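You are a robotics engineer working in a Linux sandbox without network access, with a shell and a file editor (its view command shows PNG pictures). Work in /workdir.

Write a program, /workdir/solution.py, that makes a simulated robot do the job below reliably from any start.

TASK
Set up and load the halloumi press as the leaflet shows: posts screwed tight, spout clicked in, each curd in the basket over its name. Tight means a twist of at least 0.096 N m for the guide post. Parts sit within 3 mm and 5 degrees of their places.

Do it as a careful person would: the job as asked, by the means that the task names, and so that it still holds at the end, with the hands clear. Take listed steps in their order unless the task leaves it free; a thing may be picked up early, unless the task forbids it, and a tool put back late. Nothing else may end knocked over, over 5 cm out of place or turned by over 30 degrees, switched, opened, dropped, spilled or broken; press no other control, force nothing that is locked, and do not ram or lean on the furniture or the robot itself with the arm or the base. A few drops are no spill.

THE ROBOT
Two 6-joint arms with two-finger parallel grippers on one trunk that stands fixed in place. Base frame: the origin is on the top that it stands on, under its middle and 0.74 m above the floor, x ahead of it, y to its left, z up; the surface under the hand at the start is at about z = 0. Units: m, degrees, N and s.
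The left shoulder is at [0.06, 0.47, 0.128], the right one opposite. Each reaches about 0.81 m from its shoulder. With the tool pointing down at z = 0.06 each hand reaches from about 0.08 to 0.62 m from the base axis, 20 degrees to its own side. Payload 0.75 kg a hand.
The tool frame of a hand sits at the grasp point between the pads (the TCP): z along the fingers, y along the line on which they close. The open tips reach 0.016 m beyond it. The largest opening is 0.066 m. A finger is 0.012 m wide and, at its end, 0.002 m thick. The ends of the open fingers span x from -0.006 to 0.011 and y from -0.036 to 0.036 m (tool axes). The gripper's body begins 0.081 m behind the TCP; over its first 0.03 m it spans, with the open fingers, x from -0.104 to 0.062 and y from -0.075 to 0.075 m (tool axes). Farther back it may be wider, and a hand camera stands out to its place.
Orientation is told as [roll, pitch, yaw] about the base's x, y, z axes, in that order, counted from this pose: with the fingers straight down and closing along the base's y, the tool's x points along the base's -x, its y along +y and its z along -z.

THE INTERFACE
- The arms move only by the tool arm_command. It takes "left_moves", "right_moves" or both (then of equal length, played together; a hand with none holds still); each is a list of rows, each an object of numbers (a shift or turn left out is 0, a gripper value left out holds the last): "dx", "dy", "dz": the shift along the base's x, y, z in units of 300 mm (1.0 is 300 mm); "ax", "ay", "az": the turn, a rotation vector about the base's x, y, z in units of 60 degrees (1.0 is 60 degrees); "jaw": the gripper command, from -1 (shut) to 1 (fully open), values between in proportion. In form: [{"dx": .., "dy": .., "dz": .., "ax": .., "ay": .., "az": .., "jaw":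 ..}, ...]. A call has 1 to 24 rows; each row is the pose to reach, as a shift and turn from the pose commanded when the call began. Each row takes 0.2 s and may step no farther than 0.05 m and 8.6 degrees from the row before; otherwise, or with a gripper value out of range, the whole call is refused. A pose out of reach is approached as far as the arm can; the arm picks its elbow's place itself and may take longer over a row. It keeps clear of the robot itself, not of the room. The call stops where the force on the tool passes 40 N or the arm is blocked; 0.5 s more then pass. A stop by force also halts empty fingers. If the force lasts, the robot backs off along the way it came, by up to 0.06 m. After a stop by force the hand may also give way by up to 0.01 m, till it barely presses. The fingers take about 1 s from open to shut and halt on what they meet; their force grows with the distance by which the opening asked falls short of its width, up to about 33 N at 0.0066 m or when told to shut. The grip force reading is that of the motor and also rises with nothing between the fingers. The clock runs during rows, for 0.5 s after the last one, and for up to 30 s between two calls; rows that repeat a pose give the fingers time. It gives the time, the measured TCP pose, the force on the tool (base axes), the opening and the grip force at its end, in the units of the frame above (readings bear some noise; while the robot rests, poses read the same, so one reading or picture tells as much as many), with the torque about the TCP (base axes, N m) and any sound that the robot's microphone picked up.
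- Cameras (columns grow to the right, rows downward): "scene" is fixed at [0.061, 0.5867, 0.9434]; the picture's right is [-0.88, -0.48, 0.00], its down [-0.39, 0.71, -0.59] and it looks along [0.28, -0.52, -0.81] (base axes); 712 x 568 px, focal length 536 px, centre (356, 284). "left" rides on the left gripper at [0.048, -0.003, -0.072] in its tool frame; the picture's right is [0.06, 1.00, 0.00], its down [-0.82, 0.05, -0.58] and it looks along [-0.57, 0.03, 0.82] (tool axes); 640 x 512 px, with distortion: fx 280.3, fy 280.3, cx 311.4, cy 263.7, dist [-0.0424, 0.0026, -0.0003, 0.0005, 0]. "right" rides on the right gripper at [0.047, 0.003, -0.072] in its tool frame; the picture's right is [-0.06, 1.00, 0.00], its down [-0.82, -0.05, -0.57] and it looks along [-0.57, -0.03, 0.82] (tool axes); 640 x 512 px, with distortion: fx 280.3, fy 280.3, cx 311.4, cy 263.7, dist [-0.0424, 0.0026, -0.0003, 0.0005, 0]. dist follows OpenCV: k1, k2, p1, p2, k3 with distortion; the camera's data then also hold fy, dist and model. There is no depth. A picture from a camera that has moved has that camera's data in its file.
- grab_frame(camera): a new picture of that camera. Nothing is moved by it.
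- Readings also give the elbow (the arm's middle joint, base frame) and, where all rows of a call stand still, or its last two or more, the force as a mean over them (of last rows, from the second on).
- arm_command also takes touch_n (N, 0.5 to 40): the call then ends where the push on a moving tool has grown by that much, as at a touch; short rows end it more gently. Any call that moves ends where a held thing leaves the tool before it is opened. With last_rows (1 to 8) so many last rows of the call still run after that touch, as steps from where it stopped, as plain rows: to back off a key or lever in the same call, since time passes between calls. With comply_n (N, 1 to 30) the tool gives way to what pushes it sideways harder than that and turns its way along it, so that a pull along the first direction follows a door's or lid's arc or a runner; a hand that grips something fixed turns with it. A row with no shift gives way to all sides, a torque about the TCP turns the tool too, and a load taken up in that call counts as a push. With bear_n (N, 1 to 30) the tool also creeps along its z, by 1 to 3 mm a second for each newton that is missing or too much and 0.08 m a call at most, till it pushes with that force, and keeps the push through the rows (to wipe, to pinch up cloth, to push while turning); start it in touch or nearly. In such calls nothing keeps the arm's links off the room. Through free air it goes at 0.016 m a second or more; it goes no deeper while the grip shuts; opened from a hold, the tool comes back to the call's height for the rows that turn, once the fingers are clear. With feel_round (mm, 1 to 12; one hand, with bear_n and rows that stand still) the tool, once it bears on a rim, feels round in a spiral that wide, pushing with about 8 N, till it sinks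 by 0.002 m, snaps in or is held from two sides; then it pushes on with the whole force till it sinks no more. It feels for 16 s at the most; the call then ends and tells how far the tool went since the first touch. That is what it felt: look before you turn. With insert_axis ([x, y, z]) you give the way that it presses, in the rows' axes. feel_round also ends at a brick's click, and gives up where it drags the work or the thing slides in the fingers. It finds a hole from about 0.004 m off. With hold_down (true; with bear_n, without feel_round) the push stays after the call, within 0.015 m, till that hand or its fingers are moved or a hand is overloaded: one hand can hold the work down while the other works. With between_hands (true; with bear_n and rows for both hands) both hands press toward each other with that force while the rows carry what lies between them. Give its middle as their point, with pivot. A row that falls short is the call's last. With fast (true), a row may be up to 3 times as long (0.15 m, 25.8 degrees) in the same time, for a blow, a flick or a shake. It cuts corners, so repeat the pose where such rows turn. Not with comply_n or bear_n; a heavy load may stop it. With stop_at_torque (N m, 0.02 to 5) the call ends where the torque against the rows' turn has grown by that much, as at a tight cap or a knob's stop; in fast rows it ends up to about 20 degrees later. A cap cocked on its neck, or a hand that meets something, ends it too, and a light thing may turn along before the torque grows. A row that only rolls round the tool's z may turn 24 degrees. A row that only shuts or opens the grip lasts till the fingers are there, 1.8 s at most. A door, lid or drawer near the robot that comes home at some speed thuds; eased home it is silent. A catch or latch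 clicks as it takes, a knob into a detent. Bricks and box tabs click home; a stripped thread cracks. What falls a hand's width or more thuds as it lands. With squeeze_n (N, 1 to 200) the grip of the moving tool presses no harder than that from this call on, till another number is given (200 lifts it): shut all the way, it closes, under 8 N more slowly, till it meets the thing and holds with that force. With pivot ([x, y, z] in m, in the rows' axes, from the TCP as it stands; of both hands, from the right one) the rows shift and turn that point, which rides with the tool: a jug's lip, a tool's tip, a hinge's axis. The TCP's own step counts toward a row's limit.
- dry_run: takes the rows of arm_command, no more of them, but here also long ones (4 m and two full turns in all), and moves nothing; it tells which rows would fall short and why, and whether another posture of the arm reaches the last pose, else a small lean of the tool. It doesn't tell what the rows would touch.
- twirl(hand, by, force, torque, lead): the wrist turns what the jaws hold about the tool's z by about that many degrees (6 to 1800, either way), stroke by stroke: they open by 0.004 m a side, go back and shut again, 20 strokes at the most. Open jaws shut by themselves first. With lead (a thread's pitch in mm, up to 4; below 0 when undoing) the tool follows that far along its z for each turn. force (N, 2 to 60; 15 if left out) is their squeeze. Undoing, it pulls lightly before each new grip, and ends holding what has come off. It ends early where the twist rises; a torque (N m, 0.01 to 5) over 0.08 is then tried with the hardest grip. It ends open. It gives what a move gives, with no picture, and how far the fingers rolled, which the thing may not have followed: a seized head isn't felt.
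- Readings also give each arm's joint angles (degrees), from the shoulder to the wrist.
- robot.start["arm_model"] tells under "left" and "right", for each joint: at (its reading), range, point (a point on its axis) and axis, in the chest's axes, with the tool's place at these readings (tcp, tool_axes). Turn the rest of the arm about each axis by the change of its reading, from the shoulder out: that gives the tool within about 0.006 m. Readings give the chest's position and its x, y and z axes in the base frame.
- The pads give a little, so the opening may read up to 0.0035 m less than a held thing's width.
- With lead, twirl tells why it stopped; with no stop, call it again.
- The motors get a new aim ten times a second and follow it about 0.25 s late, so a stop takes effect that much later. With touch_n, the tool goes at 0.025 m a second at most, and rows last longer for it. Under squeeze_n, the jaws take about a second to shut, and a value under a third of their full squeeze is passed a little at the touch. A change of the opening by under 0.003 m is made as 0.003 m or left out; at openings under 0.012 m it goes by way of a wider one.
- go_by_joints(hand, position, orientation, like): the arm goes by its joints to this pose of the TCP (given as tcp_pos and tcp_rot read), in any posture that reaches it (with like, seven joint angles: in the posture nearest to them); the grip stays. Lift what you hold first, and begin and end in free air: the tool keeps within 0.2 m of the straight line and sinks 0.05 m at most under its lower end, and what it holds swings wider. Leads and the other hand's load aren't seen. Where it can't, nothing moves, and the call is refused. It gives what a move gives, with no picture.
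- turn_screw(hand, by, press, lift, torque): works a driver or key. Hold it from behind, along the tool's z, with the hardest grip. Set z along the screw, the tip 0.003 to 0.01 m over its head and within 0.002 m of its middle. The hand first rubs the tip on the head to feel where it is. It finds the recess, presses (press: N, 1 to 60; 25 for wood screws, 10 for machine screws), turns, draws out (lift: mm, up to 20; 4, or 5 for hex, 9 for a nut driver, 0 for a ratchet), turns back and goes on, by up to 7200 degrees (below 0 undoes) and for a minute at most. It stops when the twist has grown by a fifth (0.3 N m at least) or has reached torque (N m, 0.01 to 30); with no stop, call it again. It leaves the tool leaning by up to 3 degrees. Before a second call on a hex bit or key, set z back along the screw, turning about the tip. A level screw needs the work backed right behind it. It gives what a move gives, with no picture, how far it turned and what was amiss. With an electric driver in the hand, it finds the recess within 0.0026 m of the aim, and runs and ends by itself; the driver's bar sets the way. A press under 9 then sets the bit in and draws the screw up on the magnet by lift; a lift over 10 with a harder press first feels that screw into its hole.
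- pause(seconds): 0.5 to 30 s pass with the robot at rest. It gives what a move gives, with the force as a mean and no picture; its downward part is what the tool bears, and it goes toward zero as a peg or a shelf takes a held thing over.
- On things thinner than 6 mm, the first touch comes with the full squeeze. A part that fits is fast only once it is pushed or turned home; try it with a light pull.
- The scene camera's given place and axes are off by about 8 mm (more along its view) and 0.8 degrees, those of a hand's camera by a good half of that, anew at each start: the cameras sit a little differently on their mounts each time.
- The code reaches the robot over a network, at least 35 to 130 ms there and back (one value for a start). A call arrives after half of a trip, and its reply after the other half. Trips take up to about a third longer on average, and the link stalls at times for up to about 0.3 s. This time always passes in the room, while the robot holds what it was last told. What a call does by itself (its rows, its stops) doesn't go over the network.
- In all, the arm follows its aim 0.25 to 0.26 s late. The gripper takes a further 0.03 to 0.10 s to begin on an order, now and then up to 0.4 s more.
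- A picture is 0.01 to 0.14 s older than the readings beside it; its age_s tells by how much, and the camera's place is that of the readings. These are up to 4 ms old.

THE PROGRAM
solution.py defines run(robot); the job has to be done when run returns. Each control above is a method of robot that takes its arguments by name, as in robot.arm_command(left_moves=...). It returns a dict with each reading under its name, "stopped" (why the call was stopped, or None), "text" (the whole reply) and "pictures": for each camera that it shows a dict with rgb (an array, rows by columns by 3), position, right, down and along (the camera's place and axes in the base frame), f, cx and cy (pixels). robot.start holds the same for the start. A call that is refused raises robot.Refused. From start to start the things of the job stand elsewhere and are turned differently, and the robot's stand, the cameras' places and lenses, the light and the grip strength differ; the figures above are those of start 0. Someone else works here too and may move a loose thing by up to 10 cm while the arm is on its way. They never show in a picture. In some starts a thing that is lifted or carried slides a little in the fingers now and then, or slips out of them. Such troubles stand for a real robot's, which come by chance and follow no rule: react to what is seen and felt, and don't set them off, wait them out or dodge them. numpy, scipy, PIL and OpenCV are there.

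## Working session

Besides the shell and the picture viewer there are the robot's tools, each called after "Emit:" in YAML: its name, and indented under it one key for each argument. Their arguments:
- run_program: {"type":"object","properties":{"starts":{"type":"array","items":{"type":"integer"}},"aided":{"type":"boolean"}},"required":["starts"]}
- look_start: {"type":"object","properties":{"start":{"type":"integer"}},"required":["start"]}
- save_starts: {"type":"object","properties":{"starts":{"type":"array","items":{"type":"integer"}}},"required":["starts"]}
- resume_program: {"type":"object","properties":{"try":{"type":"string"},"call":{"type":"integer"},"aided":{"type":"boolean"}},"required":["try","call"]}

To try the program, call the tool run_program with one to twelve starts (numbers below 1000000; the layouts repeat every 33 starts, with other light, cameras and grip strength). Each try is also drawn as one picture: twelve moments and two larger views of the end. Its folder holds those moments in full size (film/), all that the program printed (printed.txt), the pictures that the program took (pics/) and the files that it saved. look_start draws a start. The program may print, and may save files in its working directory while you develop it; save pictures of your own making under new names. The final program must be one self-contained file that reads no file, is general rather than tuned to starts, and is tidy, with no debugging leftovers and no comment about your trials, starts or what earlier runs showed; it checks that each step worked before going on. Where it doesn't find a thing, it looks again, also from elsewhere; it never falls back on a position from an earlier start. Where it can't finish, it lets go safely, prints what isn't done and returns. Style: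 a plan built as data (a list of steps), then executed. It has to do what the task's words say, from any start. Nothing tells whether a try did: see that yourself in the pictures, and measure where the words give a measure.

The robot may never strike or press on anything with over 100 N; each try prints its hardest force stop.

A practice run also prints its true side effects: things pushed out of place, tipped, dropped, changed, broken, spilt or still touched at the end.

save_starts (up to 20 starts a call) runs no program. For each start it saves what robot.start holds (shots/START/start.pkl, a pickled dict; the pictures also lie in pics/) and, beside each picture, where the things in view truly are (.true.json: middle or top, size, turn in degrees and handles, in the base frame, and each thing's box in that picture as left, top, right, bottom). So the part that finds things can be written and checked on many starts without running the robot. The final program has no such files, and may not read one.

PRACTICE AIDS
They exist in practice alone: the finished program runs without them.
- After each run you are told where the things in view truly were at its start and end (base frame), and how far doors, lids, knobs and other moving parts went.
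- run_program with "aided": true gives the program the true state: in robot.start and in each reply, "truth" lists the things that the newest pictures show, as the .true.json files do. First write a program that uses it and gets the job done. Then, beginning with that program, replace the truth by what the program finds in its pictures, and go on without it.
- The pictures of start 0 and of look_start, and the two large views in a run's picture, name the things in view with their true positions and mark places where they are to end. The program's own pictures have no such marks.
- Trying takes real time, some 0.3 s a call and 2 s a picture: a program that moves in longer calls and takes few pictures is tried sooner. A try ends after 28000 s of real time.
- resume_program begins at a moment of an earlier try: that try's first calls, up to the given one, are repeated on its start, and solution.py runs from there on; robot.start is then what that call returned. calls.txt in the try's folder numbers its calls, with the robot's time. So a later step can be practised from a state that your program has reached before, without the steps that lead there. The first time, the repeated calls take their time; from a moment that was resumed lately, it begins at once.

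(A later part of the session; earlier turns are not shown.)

```bash
cd /workdir && cmp solution.py final_042.py && echo "solution == final_042" && cat > end042.txt <<'E'
312 B .421 -.049 -89; cup .355 -.05 .031; bas .459 .05 .103; plain .459 -.082 .111; fol .462 -.148 .148; bas .459 -.017 .103; mint .459 -.016 .111; fol .46 -.082 .148; bas .462 -.148 .103; plain .458 .05 .111; fol .46 -.016 .148; bas .46 -.081 .103; chilli .463 -.148 .111; fol .46 .049 .148; beam .46 -.049 .19; wei .461 -.115 .194
313 B .405 -.057 -87; cup .34 -.06 .031; bas .442 -.024 .103; plain .446 -.088 .111; fol .448 -.156 .148; bas .441 .042 .103; mint .442 -.024 .111; fol .441 .043 .148; bas .446 -.088 .103; plain .441 .043 .111; fol .446 -.089 .148; bas .449 -.155 .103; fol .443 -.022 .148; beam .444 -.055 .19; wei .447 -.121 .194; wei .441 .01 .194
314 B .456 .046 -94; cup .39 .051 .031; bas .498 .076 .103; plain .493 .011 .111; fol .493 .01 .148; bas .493 .011 .103; mint .498 .075 .111; fol .489 -.055 .148; bas .488 -.054 .103; plain .502 .141 .111; fol .497 .076 .148; bas .502 .142 .103; chilli .489 -.055 .111; fol .502 .142 .148; beam .496 .043 .19; wei .501 .109 .194
315 B .42 .05 -90; cup .353 .05 .031; bas .458 .084 .103; plain .461 .15 .111; fol .459 .083 .148; bas .459 .017 .103; mint .458 .083 .111; fol .459 -.048 .148; bas .459 -.05 .103; plain .46 .016 .111; fol .46 .151 .148; bas .46 .149 .103; chilli .459 -.049 .111; fol .459 .017 .148; beam .459 .052 .19; wei .46 .118 .194
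316 B .399 .054 -84; cup .334 .046 .031; bas .442 .026 .103; plain .429 .157 .111; fol .429 .157 .148; bas .429 .157 .103; mint .435 .089 .111; fol .441 .027 .148; bas .449 -.04 .103; plain .441 .025 .111; fol .449 -.041 .148; bas .436 .089 .103; chilli .449 -.041 .111; fol .436 .09 .148; beam .44 .058 .19; wei .447 -.007 .194
317 B .419 -.052 -90; cup .354 -.051 .031; bas .459 .047 .103; plain .459 -.085 .111; fol .458 .045 .148; bas .459 -.152 .103; mint .459 -.019 .111; fol .459 -.153 .148; bas .458 -.085 .103; plain .459 .046 .111; fol .459 -.019 .148; bas .458 -.019 .103; chilli .459 -.151 .111; fol .459 -.086 .148; beam .459 -.053 .19; wei .46 -.119 .194
318 B .458 -.027 -91; cup .393 -.025 .031; bas .499 .005 .103; plain .497 -.061 .111; fol .496 -.127 .148; bas .497 -.06 .103; mint .5 .006 .111; fol .499 .072 .148; bas .496 -.127 .103; plain .499 .072 .111; fol .499 .006 .148; bas .499 .071 .103; chilli .497 -.128 .111; fol .497 -.062 .148; beam .498 -.029 .19; wei .497 -.094 .194
319 B .459 -.053 -87; cup .394 -.056 .032; bas .503 -.15 .103; plain .5 -.084 .111; fol .499 -.084 .148; bas .499 -.084 .103; mint .497 -.018 .111; fol .498 -.018 .148; bas .495 .048 .103; plain .495 .048 .111; fol .494 .049 .148; bas .497 -.019 .103; chilli .504 -.15 .111; fol .503 -.15 .148; beam .498 -.051 .19; wei .5 -.118 .194
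320 B .339 -.01 -91; cup .274 -.009 .031; bas .378 -.11 .103; plain .378 -.045 .111; fol .379 -.043 .148; bas .38 .089 .103; mint .379 .022 .111; fol .378 -.11 .148; bas .379 -.044 .103; plain .38 .088 .111; fol .38 .023 .148; bas .379 .022 .103; chilli .378 -.11 .111; fol .381 .088 .148; beam .379 -.01 .19; wei .38 .055 .194
321 B .451 .013 -86; cup .385 .009 .031; bas .487 .048 .103; plain .483 .114 .111; fol .496 -.084 .148; bas .483 .114 .103; mint .488 .047 .111; fol .492 -.017 .148; bas .492 -.017 .103; plain .492 -.018 .111; fol .485 .115 .148; bas .495 -.082 .103; chilli .495 -.084 .111; fol .488 .048 .148; beam .49 .016 .19; wei .494 -.05 .194
322 B .46 .052 -86; cup .395 .047 .031; bas .501 .022 .103; plain .502 .021 .111; fol .504 -.044 .148; bas .497 .087 .103; mint .496 .087 .111; fol .501 .021 .148; bas .505 -.044 .103; plain .493 .153 .111; fol .497 .087 .148; bas .493 .153 .103; chilli .504 -.044 .111; fol .493 .153 .148; beam .498 .055 .19; wei .495 .12 .194
329 B .378 -.046 93; bas .344 -.146 .103; plain .337 -.015 .111; fol .338 -.014 .148; bas .34 -.08 .103; mint .34 -.08 .111; fol .334 .053 .148; bas .337 -.015 .103; plain .343 -.147 .111; fol .343 -.146 .148; bas .334 .051 .103; chilli .334 .053 .111; fol .341 -.08 .148; beam .34 -.047 .19; wei .336 .019 .194; wei .344 -.113 .194
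E
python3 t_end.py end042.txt
for s in 312 313 314 315 316 317 318 319 320 321 322 329; do ls runs/042_start$s/pics | grep png | sort -n | tail -1 | sed "s|^|runs/042_start$s/pics/|"; done > last042.txt; python3 mont.py v/last042.png 4 0.75 1 $(cat last042.txt); ls runs/042_start313/film | tail -4; cat mont.py
```

```text
solution == final_042
312 cup 0.5 bas 1.3 curd 1.7 fol 1.5 beam 0.3 wei 0.2 | dz max 0
313 cup 0.6 bas 1.6 curd 1.6 fol 1.5 beam 0.9 wei 0.8 | dz max 0
314 cup 0.8 bas 1.6 curd 1.2 fol 0.7 beam 0.6 wei 1.1 | dz max 0
315 cup 1.4 bas 1.5 curd 1.6 fol 1.7 beam 1.7 wei 1.7 | dz max 0
316 cup 1.1 bas 1.8 curd 1.7 fol 2.3 beam 1.2 wei 1.6 | dz max 0
317 cup 1.5 bas 0.9 curd 0.6 fol 1.7 beam 0.6 wei 1.3 | dz max 0
318 cup 0.9 bas 0.8 curd 1.6 fol 1.4 beam 1.3 wei 0.4 | dz max 0
319 cup 0.6 bas 1.0 curd 1.2 fol 1.1 beam 0.5 wei 1.7 | dz max 1
320 cup 0.5 bas 0.8 curd 1.4 fol 1.0 beam 0.7 wei 0.3 | dz max 0
321 cup 0.4 bas 1.8 curd 1.4 fol 1.2 beam 0.6 wei 0.5 | dz max 0
322 cup 1.2 bas 0.5 curd 1.3 fol 1.3 beam 1.3 wei 0.3 | dz max 0
329 bas 0.6 curd 1.5 fol 1.5 beam 1.3 wei 2.1 | dz max 0
08_2261s.png
09_3089s.png
10_3428s.png
11_3944s.png
import sys, cv2, numpy as np
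def mont(files,out,cols=3,scale=1.0,rot=False,label=True):
    ims=[]
    for f in files:
        im=cv2.imread(f) if isinstance(f,str) else f
        if rot: im=cv2.rotate(im,cv2.ROTATE_180)
        if scale!=1: im=cv2.resize(im,None,fx=scale,fy=scale,interpolation=cv2.INTER_CUBIC if scale>1 else cv2.INTER_AREA)
        if label and isinstance(f,str):
            cv2.putText(im,f.split('/')[-1][:-4],(4,16),0,0.55,(0,0,0),3); cv2.putText(im,f.split('/')[-1][:-4],(4,16),0,0.55,(255,255,0),1)
        ims.append(im)
    H=max(i.shape[0] for i in ims); W=max(i.shape[1] for i in ims)
    rows=(len(ims)+cols-1)//cols
    m=np.zeros((rows*H,min(cols,len(ims))*W,3),np.uint8)
    for k,i in enumerate(ims): m[k//cols*H:k//cols*H+i.shape[0],k%cols*W:k%cols*W+i.shape[1]]=i
    cv2.imwrite(out,m)
if __name__=='__main__':
    a=sys.argv
    mont(a[5:],a[1],int(a[2]),float(a[3]),a[4]=='1')
```

View /workdir/runs/042_start313/film.png

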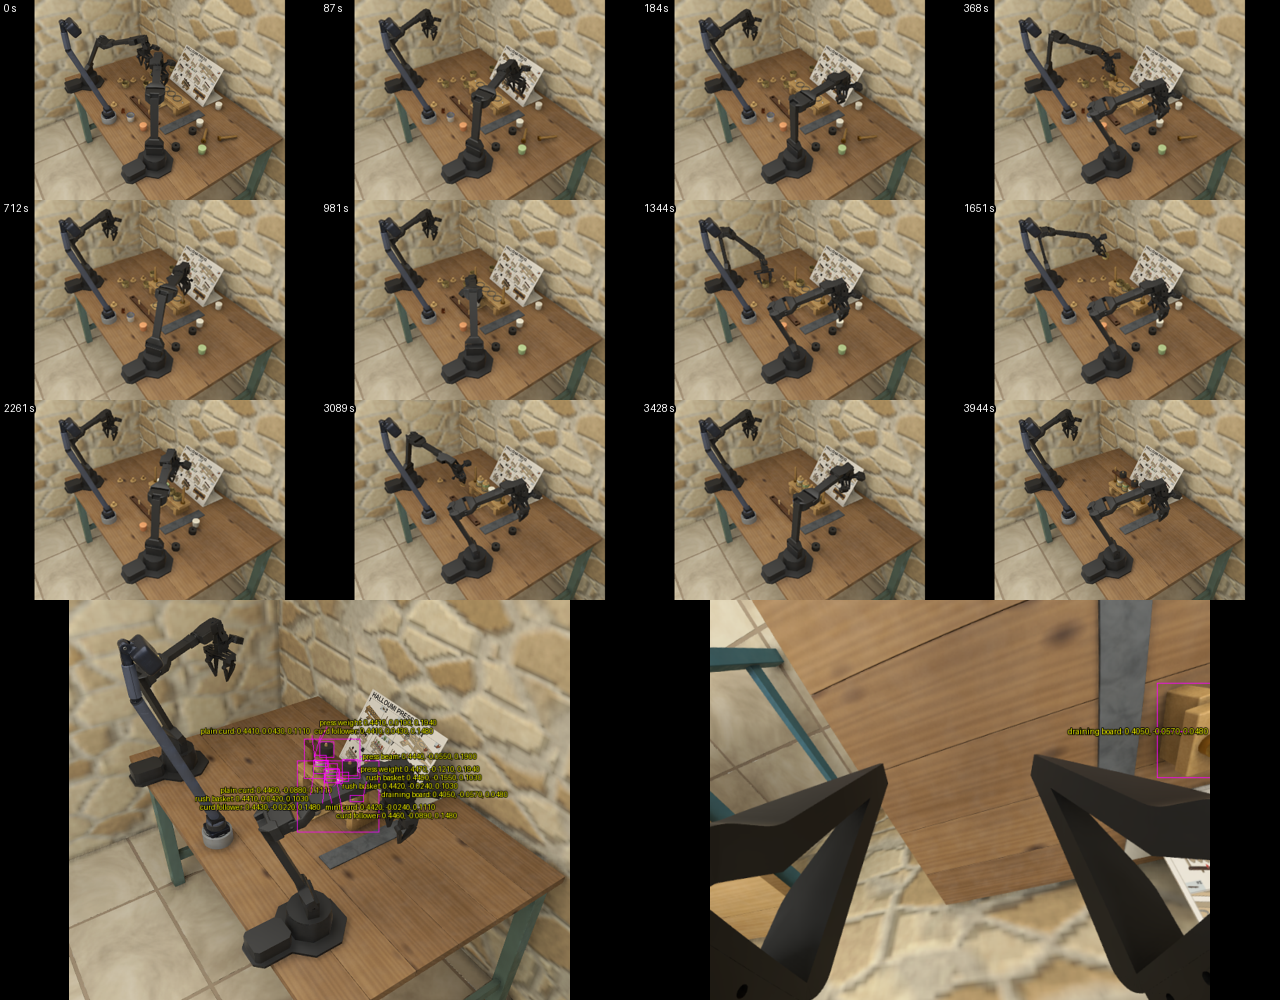

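View /workdir/v/last042.png

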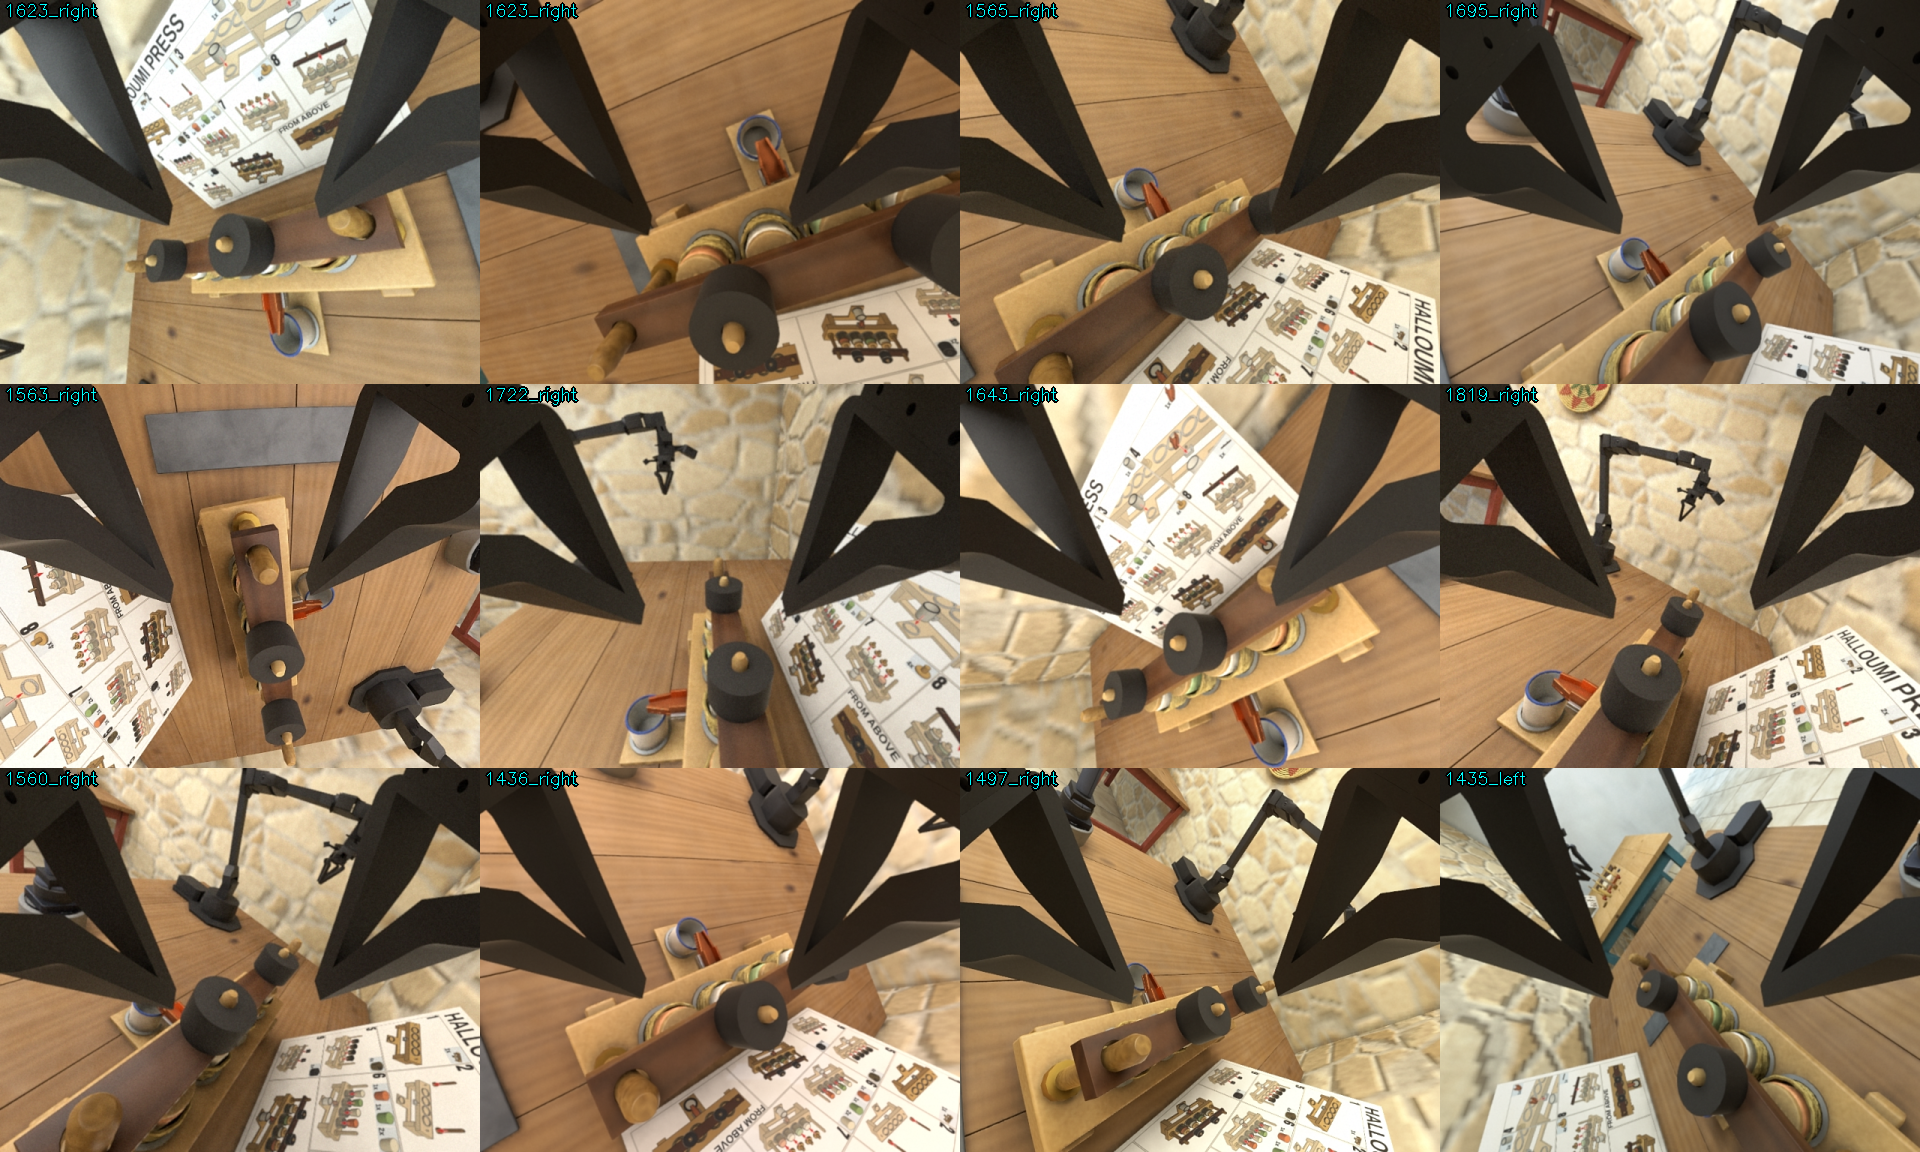

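```bash
cd /workdir && f() { ls runs/042_start$1/pics | grep png | sort -n | tail -$2 | sed "s|^|runs/042_start$1/pics/|"; }; python3 mont.py v/last042b.png 4 0.7 1 $(f 329 9 | head -8) $(f 321 5 | head -4); cmp solution.py final_042.py && echo unchanged
```

```text
unchanged
```

View /workdir/v/last042b.png

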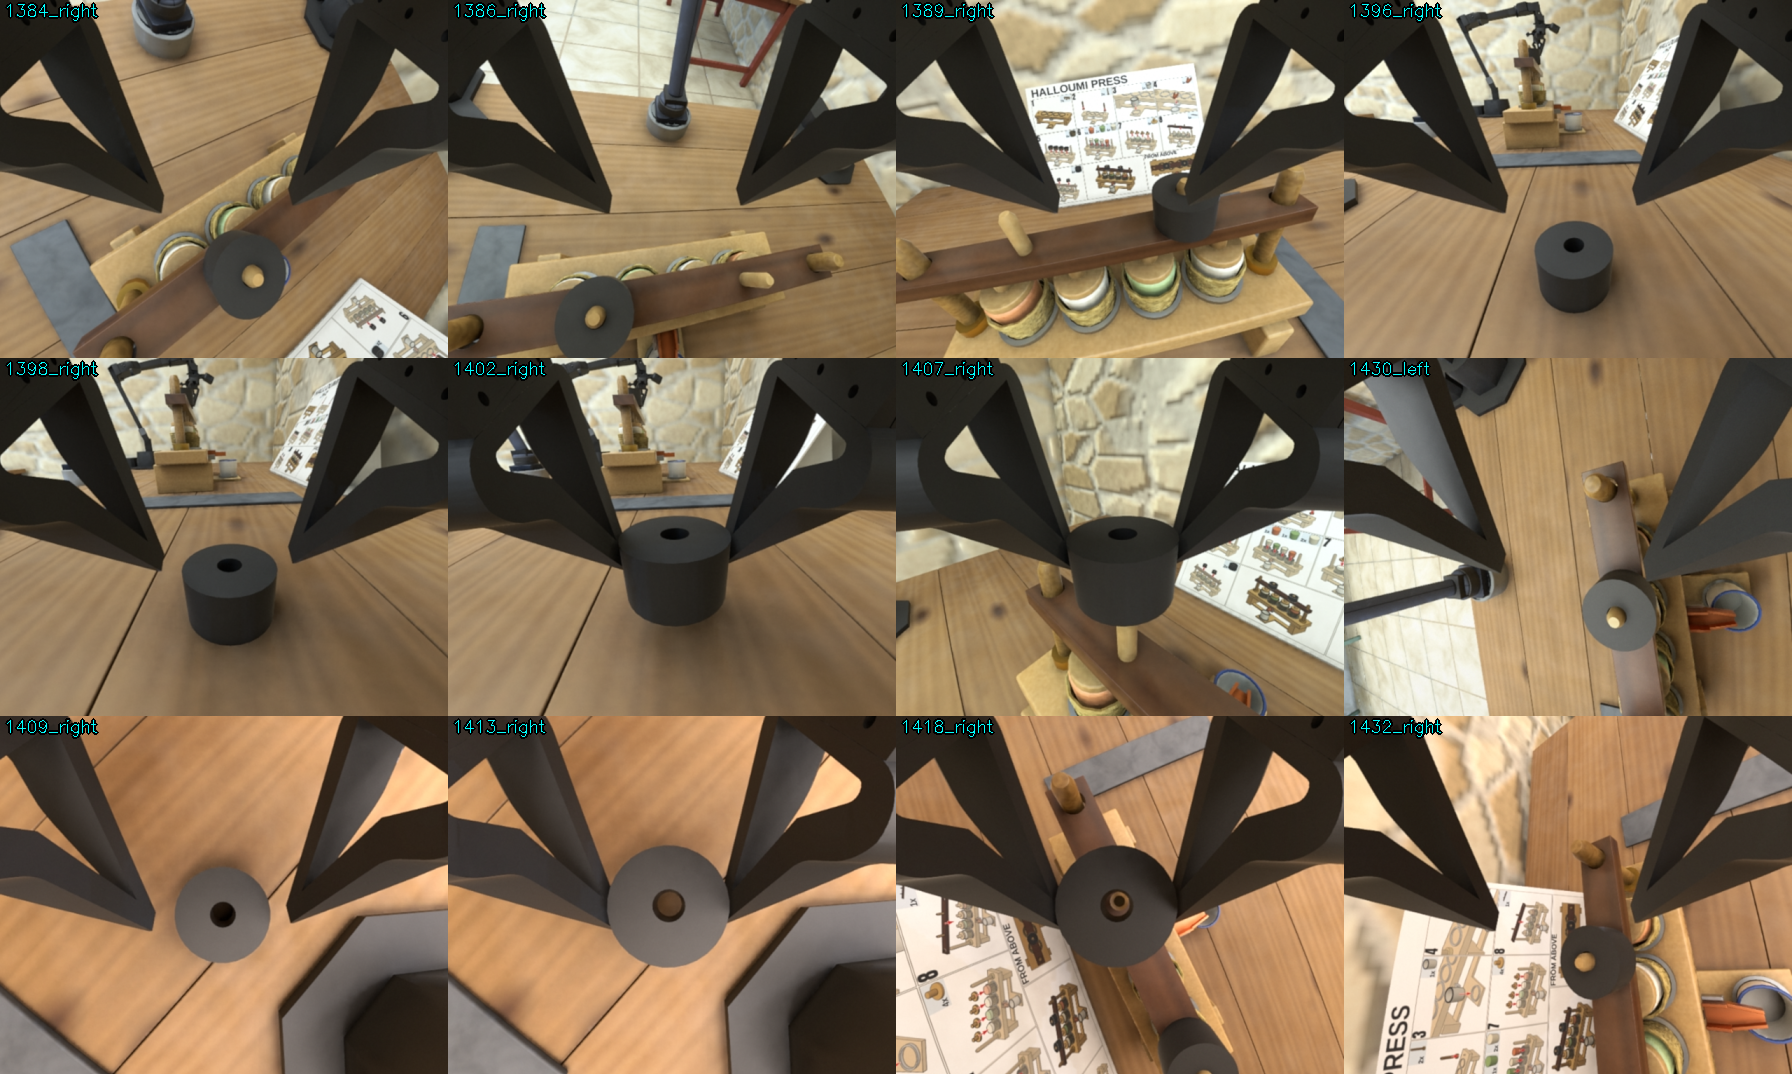

